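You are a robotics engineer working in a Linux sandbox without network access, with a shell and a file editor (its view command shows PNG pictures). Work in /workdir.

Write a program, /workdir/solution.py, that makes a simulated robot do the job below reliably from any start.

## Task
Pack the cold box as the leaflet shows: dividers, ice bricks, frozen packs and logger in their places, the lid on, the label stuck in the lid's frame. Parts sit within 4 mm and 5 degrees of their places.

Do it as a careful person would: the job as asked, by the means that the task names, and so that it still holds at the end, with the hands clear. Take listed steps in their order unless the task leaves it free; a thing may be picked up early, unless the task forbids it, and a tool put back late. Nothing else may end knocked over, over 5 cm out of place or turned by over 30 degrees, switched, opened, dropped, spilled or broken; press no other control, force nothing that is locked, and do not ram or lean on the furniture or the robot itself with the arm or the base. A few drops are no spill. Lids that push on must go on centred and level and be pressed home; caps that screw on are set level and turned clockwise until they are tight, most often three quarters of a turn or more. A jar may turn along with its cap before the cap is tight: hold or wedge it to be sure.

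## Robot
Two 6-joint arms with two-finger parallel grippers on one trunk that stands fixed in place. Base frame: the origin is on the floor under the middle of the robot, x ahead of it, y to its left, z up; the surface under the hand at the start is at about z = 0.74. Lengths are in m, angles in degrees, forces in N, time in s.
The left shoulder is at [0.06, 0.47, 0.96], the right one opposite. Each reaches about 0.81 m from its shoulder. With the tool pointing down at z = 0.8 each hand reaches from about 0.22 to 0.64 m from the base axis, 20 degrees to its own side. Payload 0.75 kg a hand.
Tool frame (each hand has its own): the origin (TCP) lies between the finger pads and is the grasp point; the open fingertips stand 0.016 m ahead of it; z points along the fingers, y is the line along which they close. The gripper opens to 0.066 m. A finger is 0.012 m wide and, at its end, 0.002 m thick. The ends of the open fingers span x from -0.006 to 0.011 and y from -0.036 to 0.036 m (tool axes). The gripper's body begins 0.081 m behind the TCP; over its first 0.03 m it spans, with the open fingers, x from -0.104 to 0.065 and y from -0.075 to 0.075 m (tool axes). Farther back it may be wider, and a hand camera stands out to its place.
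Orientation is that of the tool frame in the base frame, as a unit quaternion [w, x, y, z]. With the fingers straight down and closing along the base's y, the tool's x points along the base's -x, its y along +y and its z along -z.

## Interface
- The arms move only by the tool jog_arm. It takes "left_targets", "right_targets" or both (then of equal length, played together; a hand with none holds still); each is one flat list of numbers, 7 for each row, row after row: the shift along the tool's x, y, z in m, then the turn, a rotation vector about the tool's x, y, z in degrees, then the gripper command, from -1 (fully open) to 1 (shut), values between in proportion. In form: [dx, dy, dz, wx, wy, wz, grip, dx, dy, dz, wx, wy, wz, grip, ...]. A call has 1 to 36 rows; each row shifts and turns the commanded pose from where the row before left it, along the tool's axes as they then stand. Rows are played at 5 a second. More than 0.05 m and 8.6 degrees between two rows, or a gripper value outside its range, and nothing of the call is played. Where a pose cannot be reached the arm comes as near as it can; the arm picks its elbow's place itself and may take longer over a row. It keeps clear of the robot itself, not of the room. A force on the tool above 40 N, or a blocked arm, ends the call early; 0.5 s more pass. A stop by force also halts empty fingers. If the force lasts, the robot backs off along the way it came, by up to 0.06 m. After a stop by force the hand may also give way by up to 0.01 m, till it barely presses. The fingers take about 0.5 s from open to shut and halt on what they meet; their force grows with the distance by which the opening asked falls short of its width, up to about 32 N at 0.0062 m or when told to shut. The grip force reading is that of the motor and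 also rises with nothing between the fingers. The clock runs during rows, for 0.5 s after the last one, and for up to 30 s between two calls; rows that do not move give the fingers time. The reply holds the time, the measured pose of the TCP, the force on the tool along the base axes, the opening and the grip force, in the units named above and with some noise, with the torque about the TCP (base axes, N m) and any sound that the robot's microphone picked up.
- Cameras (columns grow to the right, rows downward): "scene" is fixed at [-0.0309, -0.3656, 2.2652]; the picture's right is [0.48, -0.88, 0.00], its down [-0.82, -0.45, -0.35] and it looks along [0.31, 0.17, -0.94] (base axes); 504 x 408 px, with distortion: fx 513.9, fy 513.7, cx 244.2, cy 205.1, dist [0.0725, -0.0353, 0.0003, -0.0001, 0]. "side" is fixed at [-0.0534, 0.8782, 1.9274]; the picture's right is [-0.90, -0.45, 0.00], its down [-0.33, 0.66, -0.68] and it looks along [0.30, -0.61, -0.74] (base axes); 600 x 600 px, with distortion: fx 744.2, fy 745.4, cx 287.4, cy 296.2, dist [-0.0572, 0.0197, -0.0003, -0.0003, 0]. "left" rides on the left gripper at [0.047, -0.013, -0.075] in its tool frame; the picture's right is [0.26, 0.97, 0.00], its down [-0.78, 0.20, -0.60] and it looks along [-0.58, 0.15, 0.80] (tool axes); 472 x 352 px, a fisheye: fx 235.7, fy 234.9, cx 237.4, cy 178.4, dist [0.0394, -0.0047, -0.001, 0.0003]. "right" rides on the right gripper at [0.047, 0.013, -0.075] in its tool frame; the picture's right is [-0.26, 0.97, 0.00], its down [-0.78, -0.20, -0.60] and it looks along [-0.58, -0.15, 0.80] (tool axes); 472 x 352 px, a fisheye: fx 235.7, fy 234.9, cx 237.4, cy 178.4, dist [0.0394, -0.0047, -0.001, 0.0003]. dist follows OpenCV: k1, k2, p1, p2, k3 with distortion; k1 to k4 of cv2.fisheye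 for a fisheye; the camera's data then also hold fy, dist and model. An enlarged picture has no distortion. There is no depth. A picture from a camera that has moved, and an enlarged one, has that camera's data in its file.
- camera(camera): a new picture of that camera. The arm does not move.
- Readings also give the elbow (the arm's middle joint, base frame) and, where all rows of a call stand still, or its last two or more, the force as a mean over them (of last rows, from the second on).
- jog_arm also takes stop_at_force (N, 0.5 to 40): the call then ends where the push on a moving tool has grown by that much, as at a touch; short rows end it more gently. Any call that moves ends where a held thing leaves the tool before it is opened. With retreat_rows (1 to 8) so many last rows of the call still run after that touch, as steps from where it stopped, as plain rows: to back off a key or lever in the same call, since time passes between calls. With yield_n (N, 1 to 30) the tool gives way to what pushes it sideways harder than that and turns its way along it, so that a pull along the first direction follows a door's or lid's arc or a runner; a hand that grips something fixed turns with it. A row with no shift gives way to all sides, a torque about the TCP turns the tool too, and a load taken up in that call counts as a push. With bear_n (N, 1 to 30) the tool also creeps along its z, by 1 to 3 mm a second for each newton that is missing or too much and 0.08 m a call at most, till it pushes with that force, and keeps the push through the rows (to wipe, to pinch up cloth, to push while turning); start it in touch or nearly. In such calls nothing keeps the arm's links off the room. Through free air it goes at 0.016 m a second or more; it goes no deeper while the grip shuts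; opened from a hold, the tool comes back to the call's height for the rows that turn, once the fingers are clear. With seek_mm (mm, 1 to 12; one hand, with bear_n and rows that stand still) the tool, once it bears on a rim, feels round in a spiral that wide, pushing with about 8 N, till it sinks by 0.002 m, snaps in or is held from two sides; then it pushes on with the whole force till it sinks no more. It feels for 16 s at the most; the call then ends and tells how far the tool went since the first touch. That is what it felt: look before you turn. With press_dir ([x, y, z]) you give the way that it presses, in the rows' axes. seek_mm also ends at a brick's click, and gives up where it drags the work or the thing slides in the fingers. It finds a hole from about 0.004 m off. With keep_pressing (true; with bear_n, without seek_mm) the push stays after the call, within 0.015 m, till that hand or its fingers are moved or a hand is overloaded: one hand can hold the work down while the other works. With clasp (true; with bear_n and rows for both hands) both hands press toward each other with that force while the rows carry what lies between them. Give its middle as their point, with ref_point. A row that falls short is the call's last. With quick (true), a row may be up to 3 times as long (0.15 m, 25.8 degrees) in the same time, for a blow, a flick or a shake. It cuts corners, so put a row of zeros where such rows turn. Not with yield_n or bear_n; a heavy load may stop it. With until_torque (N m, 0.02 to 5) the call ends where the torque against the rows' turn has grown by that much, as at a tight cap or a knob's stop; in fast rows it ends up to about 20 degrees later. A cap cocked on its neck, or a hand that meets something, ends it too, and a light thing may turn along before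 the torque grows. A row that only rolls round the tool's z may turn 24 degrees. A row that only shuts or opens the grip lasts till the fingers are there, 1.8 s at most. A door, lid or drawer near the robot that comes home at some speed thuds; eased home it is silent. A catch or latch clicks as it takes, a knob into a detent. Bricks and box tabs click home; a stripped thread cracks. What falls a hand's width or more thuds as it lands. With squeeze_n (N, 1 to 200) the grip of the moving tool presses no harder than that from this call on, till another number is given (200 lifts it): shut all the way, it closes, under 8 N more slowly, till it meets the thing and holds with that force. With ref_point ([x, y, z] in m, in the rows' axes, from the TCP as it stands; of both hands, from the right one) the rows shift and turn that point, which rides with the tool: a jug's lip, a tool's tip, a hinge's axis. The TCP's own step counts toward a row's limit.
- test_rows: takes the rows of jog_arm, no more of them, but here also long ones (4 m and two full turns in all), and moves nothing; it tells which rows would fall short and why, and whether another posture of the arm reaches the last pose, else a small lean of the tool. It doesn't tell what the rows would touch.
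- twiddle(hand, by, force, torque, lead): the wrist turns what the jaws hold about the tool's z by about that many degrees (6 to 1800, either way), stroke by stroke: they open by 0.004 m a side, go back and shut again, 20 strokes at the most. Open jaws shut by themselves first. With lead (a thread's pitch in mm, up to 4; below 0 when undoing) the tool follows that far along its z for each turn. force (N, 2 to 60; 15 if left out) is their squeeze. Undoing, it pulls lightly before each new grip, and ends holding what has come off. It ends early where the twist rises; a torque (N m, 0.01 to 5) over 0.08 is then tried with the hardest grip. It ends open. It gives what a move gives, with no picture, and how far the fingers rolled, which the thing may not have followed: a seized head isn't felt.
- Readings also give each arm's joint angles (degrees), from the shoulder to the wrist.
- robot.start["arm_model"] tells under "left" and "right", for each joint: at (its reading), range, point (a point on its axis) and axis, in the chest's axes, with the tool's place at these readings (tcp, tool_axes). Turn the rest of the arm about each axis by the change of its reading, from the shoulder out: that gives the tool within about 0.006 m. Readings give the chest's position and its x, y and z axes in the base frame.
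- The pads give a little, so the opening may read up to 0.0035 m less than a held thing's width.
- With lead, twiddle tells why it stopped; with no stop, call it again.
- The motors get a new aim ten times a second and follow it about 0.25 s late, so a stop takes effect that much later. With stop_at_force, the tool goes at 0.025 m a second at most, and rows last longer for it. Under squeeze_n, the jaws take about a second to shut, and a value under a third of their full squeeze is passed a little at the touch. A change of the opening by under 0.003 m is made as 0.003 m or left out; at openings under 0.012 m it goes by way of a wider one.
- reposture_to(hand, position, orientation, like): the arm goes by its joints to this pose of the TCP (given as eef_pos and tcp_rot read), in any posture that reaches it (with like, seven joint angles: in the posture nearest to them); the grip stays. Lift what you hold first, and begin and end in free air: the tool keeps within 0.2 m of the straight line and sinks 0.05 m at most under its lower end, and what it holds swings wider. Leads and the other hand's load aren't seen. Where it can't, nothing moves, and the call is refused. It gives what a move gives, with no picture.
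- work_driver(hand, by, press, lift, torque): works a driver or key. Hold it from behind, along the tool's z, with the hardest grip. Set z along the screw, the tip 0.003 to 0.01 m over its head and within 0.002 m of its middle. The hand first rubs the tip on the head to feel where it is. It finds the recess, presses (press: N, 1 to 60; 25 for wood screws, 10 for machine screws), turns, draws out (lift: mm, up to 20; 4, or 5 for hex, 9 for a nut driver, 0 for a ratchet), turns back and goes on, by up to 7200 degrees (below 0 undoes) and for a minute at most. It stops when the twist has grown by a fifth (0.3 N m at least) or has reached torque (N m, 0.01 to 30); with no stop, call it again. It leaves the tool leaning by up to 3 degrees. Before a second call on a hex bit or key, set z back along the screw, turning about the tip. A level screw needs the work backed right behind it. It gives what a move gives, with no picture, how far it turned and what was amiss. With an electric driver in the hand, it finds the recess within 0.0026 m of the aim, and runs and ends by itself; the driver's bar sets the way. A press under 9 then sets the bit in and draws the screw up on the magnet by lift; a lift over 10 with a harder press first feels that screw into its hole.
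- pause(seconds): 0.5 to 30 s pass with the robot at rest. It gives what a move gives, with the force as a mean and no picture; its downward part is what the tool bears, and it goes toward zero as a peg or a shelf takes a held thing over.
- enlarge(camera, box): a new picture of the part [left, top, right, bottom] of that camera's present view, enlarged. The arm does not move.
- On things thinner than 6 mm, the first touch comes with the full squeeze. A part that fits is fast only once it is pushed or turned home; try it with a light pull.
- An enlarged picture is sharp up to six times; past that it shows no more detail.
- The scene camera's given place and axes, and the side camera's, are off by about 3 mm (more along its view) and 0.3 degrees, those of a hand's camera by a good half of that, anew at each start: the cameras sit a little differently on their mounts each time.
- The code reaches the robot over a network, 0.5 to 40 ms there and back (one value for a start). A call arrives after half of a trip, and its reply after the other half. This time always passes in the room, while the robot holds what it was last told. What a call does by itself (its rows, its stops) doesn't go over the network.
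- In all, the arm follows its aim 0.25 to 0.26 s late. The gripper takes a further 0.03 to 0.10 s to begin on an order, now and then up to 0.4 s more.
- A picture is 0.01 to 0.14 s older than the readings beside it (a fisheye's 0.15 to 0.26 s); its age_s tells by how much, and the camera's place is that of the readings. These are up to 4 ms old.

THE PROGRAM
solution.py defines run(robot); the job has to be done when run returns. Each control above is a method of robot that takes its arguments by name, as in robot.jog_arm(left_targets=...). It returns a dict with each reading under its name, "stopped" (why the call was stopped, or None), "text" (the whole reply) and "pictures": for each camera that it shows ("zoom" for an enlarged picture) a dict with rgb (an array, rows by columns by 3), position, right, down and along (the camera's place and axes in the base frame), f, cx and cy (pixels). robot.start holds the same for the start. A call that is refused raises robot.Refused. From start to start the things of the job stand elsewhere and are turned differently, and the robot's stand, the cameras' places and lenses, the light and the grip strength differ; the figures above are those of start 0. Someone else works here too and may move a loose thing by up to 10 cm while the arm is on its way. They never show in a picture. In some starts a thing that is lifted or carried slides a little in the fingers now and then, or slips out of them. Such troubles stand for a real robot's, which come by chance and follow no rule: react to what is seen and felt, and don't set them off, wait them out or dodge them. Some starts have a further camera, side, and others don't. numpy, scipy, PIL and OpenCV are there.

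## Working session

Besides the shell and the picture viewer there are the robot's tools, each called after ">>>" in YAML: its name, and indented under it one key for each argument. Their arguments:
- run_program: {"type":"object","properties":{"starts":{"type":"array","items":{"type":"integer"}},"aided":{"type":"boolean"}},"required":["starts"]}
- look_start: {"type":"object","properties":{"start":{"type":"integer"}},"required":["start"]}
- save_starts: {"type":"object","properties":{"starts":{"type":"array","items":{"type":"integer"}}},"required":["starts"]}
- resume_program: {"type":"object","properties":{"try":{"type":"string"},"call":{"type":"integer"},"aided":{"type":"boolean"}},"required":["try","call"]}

Start 0 reads:
t: 0.0
left_eef_pos: [0.3394, 0.097, 1.0092]
left_tcp_rot: [-0.007, 0.002, 1.0, 0.009]
left_contact_force: [0.0, -0.2, -0.6]
left_wrist_torque: [-0.03, 0.02, -0.01]
left_opening: 0.066
left_grasp_force: 0.0
left_joint angles: [53.1, 22.7, 0.0, 68.3, 0.0, 90.4, 52.8]
left_elbow: [0.1621, 0.333, 1.2141]
right_eef_pos: [0.2588, -0.1288, 1.0746]
right_tcp_rot: [-0.006, -0.003, 1.0, -0.009]
right_contact_force: [-0.7, -0.1, -0.2]
right_wrist_torque: [-0.01, 0.0, -0.01]
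right_opening: 0.066
right_grasp_force: 0.0
right_joint angles: [59.8, 7.9, 0.0, 77.2, 0.1, 96.1, 59.4]
right_elbow: [0.1109, -0.383, 1.2489]
chest position: [-0.0, -0.0001, 0.9599]
chest axes: [[1.0, 0.0, 0.0], [0.0, 1.0, 0.0], [0.0, 0.0, 1.0]]
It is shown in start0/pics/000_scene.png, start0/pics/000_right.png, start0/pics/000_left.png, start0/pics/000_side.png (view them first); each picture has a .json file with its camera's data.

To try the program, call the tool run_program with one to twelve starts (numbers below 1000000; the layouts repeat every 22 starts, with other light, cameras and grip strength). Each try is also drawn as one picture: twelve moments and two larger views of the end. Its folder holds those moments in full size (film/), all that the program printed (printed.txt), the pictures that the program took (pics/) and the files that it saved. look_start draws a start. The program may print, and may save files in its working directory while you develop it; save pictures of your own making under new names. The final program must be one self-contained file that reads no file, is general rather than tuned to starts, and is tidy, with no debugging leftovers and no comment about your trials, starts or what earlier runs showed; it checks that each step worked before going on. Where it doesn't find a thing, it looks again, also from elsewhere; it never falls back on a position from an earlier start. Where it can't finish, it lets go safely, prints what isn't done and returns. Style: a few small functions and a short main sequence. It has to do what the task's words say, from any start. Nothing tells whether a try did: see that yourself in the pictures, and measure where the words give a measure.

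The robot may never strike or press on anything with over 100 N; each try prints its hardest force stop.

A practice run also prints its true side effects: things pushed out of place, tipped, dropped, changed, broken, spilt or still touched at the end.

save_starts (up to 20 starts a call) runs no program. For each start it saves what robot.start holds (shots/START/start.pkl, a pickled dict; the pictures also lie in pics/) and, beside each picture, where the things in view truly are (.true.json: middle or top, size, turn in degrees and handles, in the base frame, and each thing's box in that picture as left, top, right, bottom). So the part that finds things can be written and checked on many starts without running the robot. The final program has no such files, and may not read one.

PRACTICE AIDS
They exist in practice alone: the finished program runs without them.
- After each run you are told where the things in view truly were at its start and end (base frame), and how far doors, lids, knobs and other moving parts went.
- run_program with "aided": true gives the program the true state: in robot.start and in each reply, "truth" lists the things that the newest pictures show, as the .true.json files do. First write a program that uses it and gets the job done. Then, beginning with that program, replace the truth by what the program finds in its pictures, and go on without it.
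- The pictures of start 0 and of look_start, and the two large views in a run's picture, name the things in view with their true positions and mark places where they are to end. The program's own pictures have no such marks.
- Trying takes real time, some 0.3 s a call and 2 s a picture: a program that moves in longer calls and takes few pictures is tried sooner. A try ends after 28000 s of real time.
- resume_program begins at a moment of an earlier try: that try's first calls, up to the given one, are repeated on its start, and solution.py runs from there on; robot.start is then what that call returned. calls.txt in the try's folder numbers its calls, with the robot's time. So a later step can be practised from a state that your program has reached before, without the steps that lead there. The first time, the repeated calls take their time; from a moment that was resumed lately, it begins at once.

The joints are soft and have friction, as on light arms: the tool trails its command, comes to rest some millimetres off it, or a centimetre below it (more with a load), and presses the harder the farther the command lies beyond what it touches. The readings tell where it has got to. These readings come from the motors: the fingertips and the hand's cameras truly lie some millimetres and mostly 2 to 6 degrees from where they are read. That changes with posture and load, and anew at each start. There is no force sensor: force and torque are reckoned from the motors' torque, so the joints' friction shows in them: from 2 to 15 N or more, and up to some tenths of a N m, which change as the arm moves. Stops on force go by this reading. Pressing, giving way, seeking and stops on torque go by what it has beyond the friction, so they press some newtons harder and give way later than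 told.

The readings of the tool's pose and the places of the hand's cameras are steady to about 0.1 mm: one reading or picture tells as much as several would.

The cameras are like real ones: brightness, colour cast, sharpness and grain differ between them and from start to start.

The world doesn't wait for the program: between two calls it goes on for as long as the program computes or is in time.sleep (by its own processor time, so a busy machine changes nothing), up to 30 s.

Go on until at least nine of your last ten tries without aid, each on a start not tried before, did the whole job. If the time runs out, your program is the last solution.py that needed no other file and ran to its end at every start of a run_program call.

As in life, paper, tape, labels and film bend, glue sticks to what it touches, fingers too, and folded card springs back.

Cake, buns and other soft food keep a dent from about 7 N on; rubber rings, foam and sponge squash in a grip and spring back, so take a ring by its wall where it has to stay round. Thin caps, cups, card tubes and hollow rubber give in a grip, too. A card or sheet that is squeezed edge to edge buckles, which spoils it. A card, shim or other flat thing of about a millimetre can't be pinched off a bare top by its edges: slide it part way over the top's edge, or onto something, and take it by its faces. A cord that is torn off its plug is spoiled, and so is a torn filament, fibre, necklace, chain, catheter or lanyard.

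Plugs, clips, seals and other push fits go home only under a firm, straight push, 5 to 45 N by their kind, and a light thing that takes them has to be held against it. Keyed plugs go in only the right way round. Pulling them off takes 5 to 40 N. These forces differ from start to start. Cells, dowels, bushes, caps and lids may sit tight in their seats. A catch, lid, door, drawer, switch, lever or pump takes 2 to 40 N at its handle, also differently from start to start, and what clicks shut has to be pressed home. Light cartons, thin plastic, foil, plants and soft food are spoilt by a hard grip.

```bash
cd /workdir; ls -laR . | head -50; cat start0/pics/*.json; nproc; free -g; python3 -c "import cv2, scipy, numpy; print(cv2.__version__, scipy.__version__, numpy.__version__)"
```

```text
.:
total 16
drwxr-xr-x  4 agent agent 4096 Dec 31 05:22 .
drwxr-xr-x 22 root  root  4096 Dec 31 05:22 ..
drwxr-xr-x  2 agent agent 4096 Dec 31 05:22 pics
drwxr-xr-x  3 agent agent 4096 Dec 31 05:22 start0

./pics:
total 8
drwxr-xr-x 2 agent agent 4096 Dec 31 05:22 .
drwxr-xr-x 4 agent agent 4096 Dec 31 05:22 ..

./start0:
total 12
drwxr-xr-x 3 agent agent 4096 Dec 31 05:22 .
drwxr-xr-x 4 agent agent 4096 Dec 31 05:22 ..
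drwxr-xr-x 2 agent agent 4096 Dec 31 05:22 pics

./start0/pics:
total 1288
drwxr-xr-x 2 agent agent   4096 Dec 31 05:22 .
drwxr-xr-x 3 agent agent   4096 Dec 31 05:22 ..
-rw-r--r-- 1 agent agent    274 Jan  1  1970 000_left.json
-rw-r--r-- 1 agent agent 266786 Jan  1  1970 000_left.png
-rw-r--r-- 1 agent agent    277 Jan  1  1970 000_right.json
-rw-r--r-- 1 agent agent 268999 Jan  1  1970 000_right.png
-rw-r--r-- 1 agent agent    278 Jan  1  1970 000_scene.json
-rw-r--r-- 1 agent agent 304535 Jan  1  1970 000_scene.png
-rw-r--r-- 1 agent agent    279 Jan  1  1970 000_side.json
-rw-r--r-- 1 agent agent 443333 Jan  1  1970 000_side.png
{"position": [0.2936, 0.0834, 1.0851], "right": [-0.2497, 0.9681, 0.0213], "down": [0.7855, 0.1896, 0.5891], "along": [0.5663, 0.1638, -0.8077], "f": 235.7, "cx": 237.4, "cy": 178.4, "fy": 234.9, "dist": [0.0394, -0.0047, -0.001, 0.0003], "model": "fisheye", "age_s": 0.221}{"position": [0.2129, -0.1142, 1.1497], "right": [0.2521, 0.9674, -0.0209], "down": [0.7841, -0.1917, 0.5904], "along": [0.5672, -0.1652, -0.8068], "f": 235.7, "cx": 237.4, "cy": 178.4, "fy": 234.9, "dist": [0.0394, -0.0047, -0.001, 0.0003], "model": "fisheye", "age_s": 0.209}{"position": [-0.0309, -0.3656, 2.2652], "right": [0.4799, -0.8773, 0.0], "down": [-0.8218, -0.4495, -0.3501], "along": [0.3071, 0.168, -0.9367], "f": 513.9, "cx": 244.2, "cy": 205.1, "fy": 513.7, "dist": [0.0725, -0.0353, 0.0003, -0.0001, 0], "model": "radial", "age_s": 0.115}{"position": [-0.0534, 0.8782, 1.9274], "right": [-0.8954, -0.4453, 0.0], "down": [-0.3278, 0.6591, -0.6768], "along": [0.3014, -0.606, -0.7361], "f": 744.2, "cx": 287.4, "cy": 296.2, "fy": 745.4, "dist": [-0.0572, 0.0197, -0.0003, -0.0003, 0], "model": "radial", "age_s": 0.139}2
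               total        used        free      shared  buff/cache   available
Mem:               3           0           3           0           0           3
Swap:              0           0           0
4.12.0 1.16.1 2.3.5
```

View /workdir/start0/pics/000_scene.png

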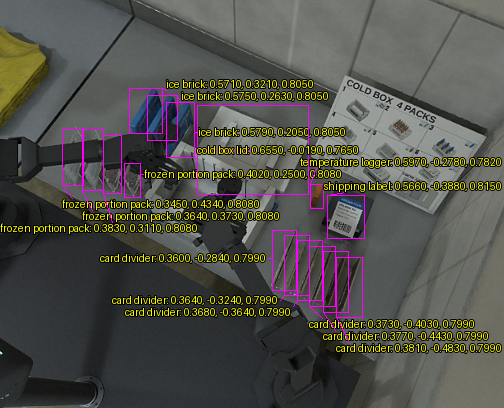

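View /workdir/start0/pics/000_side.png

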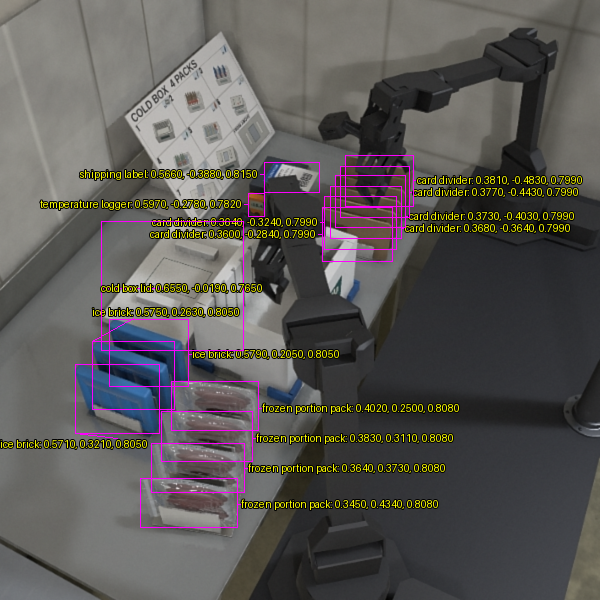

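View /workdir/start0/pics/000_left.png

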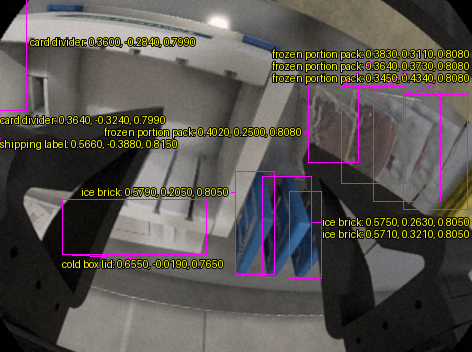

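View /workdir/start0/pics/000_right.png

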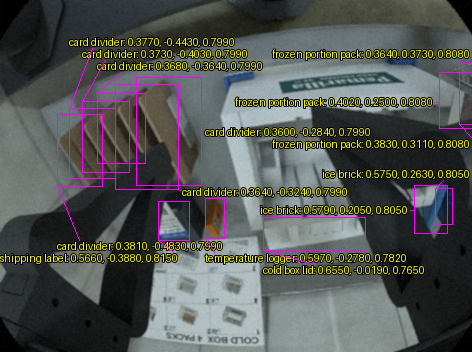

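>>> save_starts:
  starts: [0,1,2,3,4,5,6,7,8,9,10,11,12,13,14,15,16,17,18,19]

```text
shots/0: start.pkl, pics/000_scene.true.json, pics/000_right.true.json, pics/000_left.true.json, pics/000_side.true.json
shots/1: start.pkl, pics/000_scene.true.json, pics/000_right.true.json, pics/000_left.true.json, pics/000_side.true.json
shots/2: start.pkl, pics/000_scene.true.json, pics/000_right.true.json, pics/000_left.true.json, pics/000_side.true.json
shots/3: start.pkl, pics/000_scene.true.json, pics/000_right.true.json, pics/000_left.true.json, pics/000_side.true.json
shots/4: start.pkl, pics/000_scene.true.json, pics/000_right.true.json, pics/000_left.true.json, pics/000_side.true.json
shots/5: start.pkl, pics/000_scene.true.json, pics/000_right.true.json, pics/000_left.true.json, pics/000_side.true.json
shots/6: start.pkl, pics/000_scene.true.json, pics/000_right.true.json, pics/000_left.true.json, pics/000_side.true.json
shots/7: start.pkl, pics/000_scene.true.json, pics/000_right.true.json, pics/000_left.true.json, pics/000_side.true.json
shots/8: start.pkl, pics/000_scene.true.json, pics/000_right.true.json, pics/000_left.true.json, pics/000_side.true.json
shots/9: start.pkl, pics/000_scene.true.json, pics/000_right.true.json, pics/000_left.true.json, pics/000_side.true.json
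shots/10: start.pkl, pics/000_scene.true.json, pics/000_right.true.json, pics/000_left.true.json, pics/000_side.true.json
shots/11: start.pkl, pics/000_scene.true.json, pics/000_right.true.json, pics/000_left.true.json, pics/000_side.true.json
shots/12: start.pkl, pics/000_scene.true.json, pics/000_right.true.json, pics/000_left.true.json, pics/000_side.true.json
shots/13: start.pkl, pics/000_scene.true.json, pics/000_right.true.json, pics/000_left.true.json, pics/000_side.true.json
shots/14: start.pkl, pics/000_scene.true.json, pics/000_right.true.json, pics/000_left.true.json, pics/000_side.true.json
shots/15: start.pkl, pics/000_scene.true.json, pics/000_right.true.json, pics/000_left.true.json, pics/000_side.true.json
shots/16: start.pkl, pics/000_scene.true.json, pics/000_right.true.json, pics/000_left.true.json, pics/000_side.true.json
shots/17: start.pkl, pics/000_scene.true.json, pics/000_right.true.json, pics/000_left.true.json, pics/000_side.true.json
shots/18: start.pkl, pics/000_scene.true.json, pics/000_right.true.json, pics/000_left.true.json, pics/000_side.true.json
shots/19: start.pkl, pics/000_scene.true.json, pics/000_right.true.json, pics/000_left.true.json, pics/000_side.true.json
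```

>>> save_starts:
  starts: [20,21,22,23,24,25,26,27,28,29,30,31,32,33,34,35,36,37,38,39]

```text
shots/20: start.pkl, pics/000_scene.true.json, pics/000_right.true.json, pics/000_left.true.json, pics/000_side.true.json
shots/21: start.pkl, pics/000_scene.true.json, pics/000_right.true.json, pics/000_left.true.json, pics/000_side.true.json
shots/22: start.pkl, pics/000_scene.true.json, pics/000_right.true.json, pics/000_left.true.json, pics/000_side.true.json
shots/23: start.pkl, pics/000_scene.true.json, pics/000_right.true.json, pics/000_left.true.json, pics/000_side.true.json
shots/24: start.pkl, pics/000_scene.true.json, pics/000_right.true.json, pics/000_left.true.json, pics/000_side.true.json
shots/25: start.pkl, pics/000_scene.true.json, pics/000_right.true.json, pics/000_left.true.json, pics/000_side.true.json
shots/26: start.pkl, pics/000_scene.true.json, pics/000_right.true.json, pics/000_left.true.json, pics/000_side.true.json
shots/27: start.pkl, pics/000_scene.true.json, pics/000_right.true.json, pics/000_left.true.json, pics/000_side.true.json
shots/28: start.pkl, pics/000_scene.true.json, pics/000_right.true.json, pics/000_left.true.json, pics/000_side.true.json
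shots/29: start.pkl, pics/000_scene.true.json, pics/000_right.true.json, pics/000_left.true.json, pics/000_side.true.json
shots/30: start.pkl, pics/000_scene.true.json, pics/000_right.true.json, pics/000_left.true.json, pics/000_side.true.json
shots/31: start.pkl, pics/000_scene.true.json, pics/000_right.true.json, pics/000_left.true.json, pics/000_side.true.json
shots/32: start.pkl, pics/000_scene.true.json, pics/000_right.true.json, pics/000_left.true.json, pics/000_side.true.json
shots/33: start.pkl, pics/000_scene.true.json, pics/000_right.true.json, pics/000_left.true.json, pics/000_side.true.json
shots/34: start.pkl, pics/000_scene.true.json, pics/000_right.true.json, pics/000_left.true.json, pics/000_side.true.json
shots/35: start.pkl, pics/000_scene.true.json, pics/000_right.true.json, pics/000_left.true.json, pics/000_side.true.json
shots/36: start.pkl, pics/000_scene.true.json, pics/000_right.true.json, pics/000_left.true.json, pics/000_side.true.json
shots/37: start.pkl, pics/000_scene.true.json, pics/000_right.true.json, pics/000_left.true.json, pics/000_side.true.json
shots/38: start.pkl, pics/000_scene.true.json, pics/000_right.true.json, pics/000_left.true.json, pics/000_side.true.json
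shots/39: start.pkl, pics/000_scene.true.json, pics/000_right.true.json, pics/000_left.true.json, pics/000_side.true.json
```

```bash
cd /workdir; ls -la shots/0 shots/0/pics; python3 -c "
import json,pickle
for t in json.load(open('shots/0/pics/000_scene.true.json')): print(t)
d=pickle.load(open('shots/0/start.pkl','rb'))
for k,v in d.items():
    if k!='pictures': print(k,repr(v))
for k,v in d['pictures'].items():
    print(k,{a:(b if a!='rgb' else (b.shape,b.dtype)) for a,b in v.items()})
"; cat shots/0/pics/000_scene.true.json
```

```text
shots/0:
total 2648
drwxr-xr-x  3 agent agent    4096 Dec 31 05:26 .
drwxr-xr-x 42 agent agent    4096 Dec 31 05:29 ..
drwxr-xr-x  2 agent agent    4096 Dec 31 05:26 pics
-rw-r--r--  1 agent agent 2699248 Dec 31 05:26 start.pkl

shots/0/pics:
total 1252
drwxr-xr-x 2 agent agent   4096 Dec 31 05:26 .
drwxr-xr-x 3 agent agent   4096 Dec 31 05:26 ..
-rw-r--r-- 1 agent agent    274 Jan  1  1970 000_left.json
-rw-r--r-- 1 agent agent 262125 Jan  1  1970 000_left.png
-rw-r--r-- 1 agent agent   2672 Jan  1  1970 000_left.true.json
-rw-r--r-- 1 agent agent    277 Jan  1  1970 000_right.json
-rw-r--r-- 1 agent agent 255213 Jan  1  1970 000_right.png
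-rw-r--r-- 1 agent agent   2756 Jan  1  1970 000_right.true.json
-rw-r--r-- 1 agent agent    278 Jan  1  1970 000_scene.json
-rw-r--r-- 1 agent agent 286086 Jan  1  1970 000_scene.png
-rw-r--r-- 1 agent agent   2819 Jan  1  1970 000_scene.true.json
-rw-r--r-- 1 agent agent    279 Jan  1  1970 000_side.json
-rw-r--r-- 1 agent agent 430190 Jan  1  1970 000_side.png
-rw-r--r-- 1 agent agent   2822 Jan  1  1970 000_side.true.json
time_s
things
stopped None
text 't: 0.0\nleft_eef_pos: [0.3394, 0.097, 1.0092]\nleft_tcp_rot: [-0.007, 0.002, 1.0, 0.009]\nleft_contact_force: [0.0, -0.2, -0.6]\nleft_wrist_torque: [-0.03, 0.02, -0.01]\nleft_opening: 0.066\nleft_grasp_force: 0.0\nleft_joint angles: [53.1, 22.7, 0.0, 68.3, 0.0, 90.4, 52.8]\nleft_elbow: [0.1621, 0.333, 1.2141]\nright_eef_pos: [0.2588, -0.1288, 1.0746]\nright_tcp_rot: [-0.006, -0.003, 1.0, -0.009]\nright_contact_force: [-0.7, -0.1, -0.2]\nright_wrist_torque: [-0.01, 0.0, -0.01]\nright_opening: 0.066\nright_grasp_force: 0.0\nright_joint angles: [59.8, 7.9, 0.0, 77.2, 0.1, 96.1, 59.4]\nright_elbow: [0.1109, -0.383, 1.2489]\nchest position: [-0.0, -0.0001, 0.9599]\nchest axes: [[1.0, 0.0, 0.0], [0.0, 1.0, 0.0], [0.0, 0.0, 1.0]]'
t 0.0
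left_eef_pos [0.3394, 0.097, 1.0092]
left_tcp_rot [-0.007, 0.002, 1.0, 0.009]
left_contact_force [0.0, -0.2, -0.6]
left_wrist_torque [-0.03, 0.02, -0.01]
left_opening 0.066
left_grasp_force 0.0
left_joint angles [53.1, 22.7, 0.0, 68.3, 0.0, 90.4, 52.8]
left_elbow [0.1621, 0.333, 1.2141]
right_eef_pos [0.2588, -0.1288, 1.0746]
right_tcp_rot [-0.006, -0.003, 1.0, -0.009]
right_contact_force [-0.7, -0.1, -0.2]
right_wrist_torque [-0.01, 0.0, -0.01]
right_opening 0.066
right_grasp_force 0.0
right_joint angles [59.8, 7.9, 0.0, 77.2, 0.1, 96.1, 59.4]
right_elbow [0.1109, -0.383, 1.2489]
chest position [-0.0, -0.0001, 0.9599]
chest axes [[1.0, 0.0, 0.0], [0.0, 1.0, 0.0], [0.0, 0.0, 1.0]]
arm_model {'left': {'at': [53.15, 22.68, 0.0, 68.26, 0.02, 90.38, 52.85], 'range': [[-175.0, 175.0], [-104.0, 70.0], [0.0, 0.0], [2.0, 178.0], [-175.0, 175.0], [-105.0, 126.0], [-175.0, 175.0]], 'point': [[0.06, 0.47, -0.048], [0.06, 0.47, 0.0], [0.06, 0.47, 0.0], [0.1623, 0.3335, 0.2538], [0.2823, 0.1735, 0.2506], [0.3422, 0.0935, 0.2489], [0.3407, 0.0954, 0.1442]], 'axis': [[0.0, 0.0, -1.0], [0.8002, 0.5997, 0.0], [0.0, 0.0, 0.0], [0.8002, 0.5997, 0.0], [-0.5997, 0.8001, 0.0164], [0.8002, 0.5998, -0.0004], [0.0141, -0.0182, 0.9997]], 'slides': [False, False, False, False, False, False, False], 'tcp': [0.3395, 0.0971, 0.0492], 'tool_axes': [[-0.9999, 0.0043, 0.0134], [0.0046, 0.9998, 0.0181], [-0.0133, 0.0181, -0.9997]]}, 'right': {'at': [59.76, 7.94, 0.0, 77.22, 0.08, 96.08, 59.4], 'range': [[-175.0, 175.0], [-104.0, 70.0], [0.0, 0.0], [2.0, 178.0], [-175.0, 175.0], [-105.0, 126.0], [-175.0, 175.0]], 'point': [[0.06, -0.47, -0.0481], [0.06, -0.47, 0.0], [0.06, -0.47, 0.0], [0.1106, -0.3832, 0.2889], [0.2109, -0.2111, 0.3058], [0.2611, -0.125, 0.3142], [0.2598, -0.1269, 0.2095]], 'axis': [[0.0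, 0.0, 1.0], [-0.864, 0.5036, 0.0], [0.0, 0.0, 0.0], [-0.864, 0.5036, 0.0], [0.5018, 0.8609, 0.0843], [-0.864, 0.5035, 0.0014], [-0.0121, -0.018, -0.9998]], 'slides': [False, False, False, False, False, False, False], 'tcp': [0.2587, -0.1286, 0.1145], 'tool_axes': [[-0.9999, -0.0055, 0.0114], [-0.0057, 0.9998, -0.0179], [-0.0113, -0.018, -0.9998]]}}
scene {'position': array([-0.0309, -0.3656,  2.2652]), 'right': array([ 0.4799, -0.8773,  0.    ]), 'down': array([-0.8218, -0.4495, -0.3501]), 'along': array([ 0.3071,  0.168 , -0.9367]), 'f': 513.9, 'cx': 244.2, 'cy': 205.1, 'fy': 513.7, 'dist': array([ 0.0725, -0.0353,  0.0003, -0.0001,  0.    ]), 'model': 'radial', 'age_s': 0.115, 'rgb': ((408, 504, 3), dtype('uint8'))}
right {'position': array([ 0.2129, -0.1142,  1.1497]), 'right': array([ 0.2521,  0.9674, -0.0209]), 'down': array([ 0.7841, -0.1917,  0.5904]), 'along': array([ 0.5672, -0.1652, -0.8068]), 'f': 235.7, 'cx': 237.4, 'cy': 178.4, 'fy': 234.9, 'dist': array([ 0.0394, -0.0047, -0.001 ,  0.0003]), 'model': 'fisheye', 'age_s': 0.209, 'rgb': ((352, 472, 3), dtype('uint8'))}
left {'position': array([0.2936, 0.0834, 1.0851]), 'right': array([-0.2497,  0.9681,  0.0213]), 'down': array([0.7855, 0.1896, 0.5891]), 'along': array([ 0.5663,  0.1638, -0.8077]), 'f': 235.7, 'cx': 237.4, 'cy': 178.4, 'fy': 234.9, 'dist': array([ 0.0394, -0.0047, -0.001 ,  0.0003]), 'model': 'fisheye', 'age_s': 0.221, 'rgb': ((352, 472, 3), dtype('uint8'))}
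side {'position': array([-0.0534,  0.8782,  1.9274]), 'right': array([-0.8954, -0.4453,  0.    ]), 'down': array([-0.3278,  0.6591, -0.6768]), 'along': array([ 0.3014, -0.606 , -0.7361]), 'f': 744.2, 'cx': 287.4, 'cy': 296.2, 'fy': 745.4, 'dist': array([-0.0572,  0.0197, -0.0003, -0.0003,  0.    ]), 'model': 'radial', 'age_s': 0.139, 'rgb': ((600, 600, 3), dtype('uint8'))}
{"time_s": 0.0, "things": [{"name": "card divider", "centre": [0.36, -0.284, 0.799], "size": [0.004, 0.165, 0.11], "yaw": -84.0, "tilt": 0, "foot_top_z": [0.744, 0.854], "box": [272, 230, 296, 290]}, {"name": "card divider", "centre": [0.364, -0.324, 0.799], "size": [0.004, 0.165, 0.11], "yaw": -84.0, "tilt": 0, "foot_top_z": [0.744, 0.854], "box": [284, 235, 309, 295]}, {"name": "card divider", "centre": [0.368, -0.364, 0.799], "size": [0.004, 0.165, 0.11], "yaw": -84.0, "tilt": 0, "foot_top_z": [0.744, 0.854], "box": [297, 240, 322, 300]}, {"name": "card divider", "centre": [0.373, -0.403, 0.799], "size": [0.004, 0.165, 0.11], "yaw": -84.0, "tilt": 0, "foot_top_z": [0.744, 0.854], "box": [309, 246, 335, 306]}, {"name": "card divider", "centre": [0.377, -0.443, 0.799], "size": [0.004, 0.165, 0.11], "yaw": -84.0, "tilt": 0, "foot_top_z": [0.744, 0.854], "box": [323, 251, 348, 312]}, {"name": "card divider", "centre": [0.381, -0.483, 0.799], "size": [0.004, 0.165, 0.11], "yaw": -84.0, "tilt": 0, "foot_top_z": [0.744, 0.854], "box": [336, 257, 362, 317]}, {"name": "ice brick", "centre": [0.571, 0.321, 0.805], "size": [0.022, 0.15, 0.122], "yaw": -86.0, "tilt": 0, "foot_top_z": [0.744, 0.866], "box": [129, 88, 162, 133]}, {"name": "ice brick", "centre": [0.575, 0.263, 0.805], "size": [0.022, 0.15, 0.122], "yaw": -86.0, "tilt": 0, "foot_top_z": [0.744, 0.866], "box": [147, 95, 177, 140]}, {"name": "ice brick",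 "centre": [0.579, 0.205, 0.805], "size": [0.022, 0.15, 0.122], "yaw": -86.0, "tilt": 0, "foot_top_z": [0.744, 0.866], "box": [166, 102, 194, 157]}, {"name": "frozen portion pack", "centre": [0.345, 0.434, 0.808], "size": [0.128, 0.15, 0.03], "yaw": -69.0, "tilt": 90, "foot_top_z": [0.744, 0.872], "box": [62, 129, 83, 185]}, {"name": "frozen portion pack", "centre": [0.364, 0.373, 0.808], "size": [0.128, 0.15, 0.03], "yaw": -69.0, "tilt": 90, "foot_top_z": [0.744, 0.872], "box": [82, 129, 103, 190]}, {"name": "frozen portion pack", "centre": [0.383, 0.311, 0.808], "size": [0.128, 0.15, 0.03], "yaw": -69.0, "tilt": 90, "foot_top_z": [0.744, 0.872], "box": [103, 135, 121, 193]}, {"name": "frozen portion pack", "centre": [0.402, 0.25, 0.808], "size": [0.128, 0.15, 0.03], "yaw": -69.0, "tilt": 90, "foot_top_z": [0.744, 0.872], "box": [124, 163, 140, 197]}, {"name": "temperature logger", "centre": [0.597, -0.278, 0.782], "size": [0.018, 0.046, 0.085], "yaw": -83.0, "tilt": 0, "foot_top_z": [0.74, 0.825], "box": [310, 184, 323, 208]}, {"name": "cold box lid", "centre": [0.655, -0.019, 0.765], "size": [0.318, 0.2, 0.05], "yaw": -86.0, "tilt": 0, "foot_top_z": [0.74, 0.79], "box": [197, 105, 308, 194]}, {"name": "shipping label", "centre": [0.566, -0.388, 0.815], "size": [0.076, 0.114, 0.0], "yaw": -84.0, "tilt": 0, "foot_top_z": [0.814, 0.816], "box": [327, 195, 364, 238]}]}
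```

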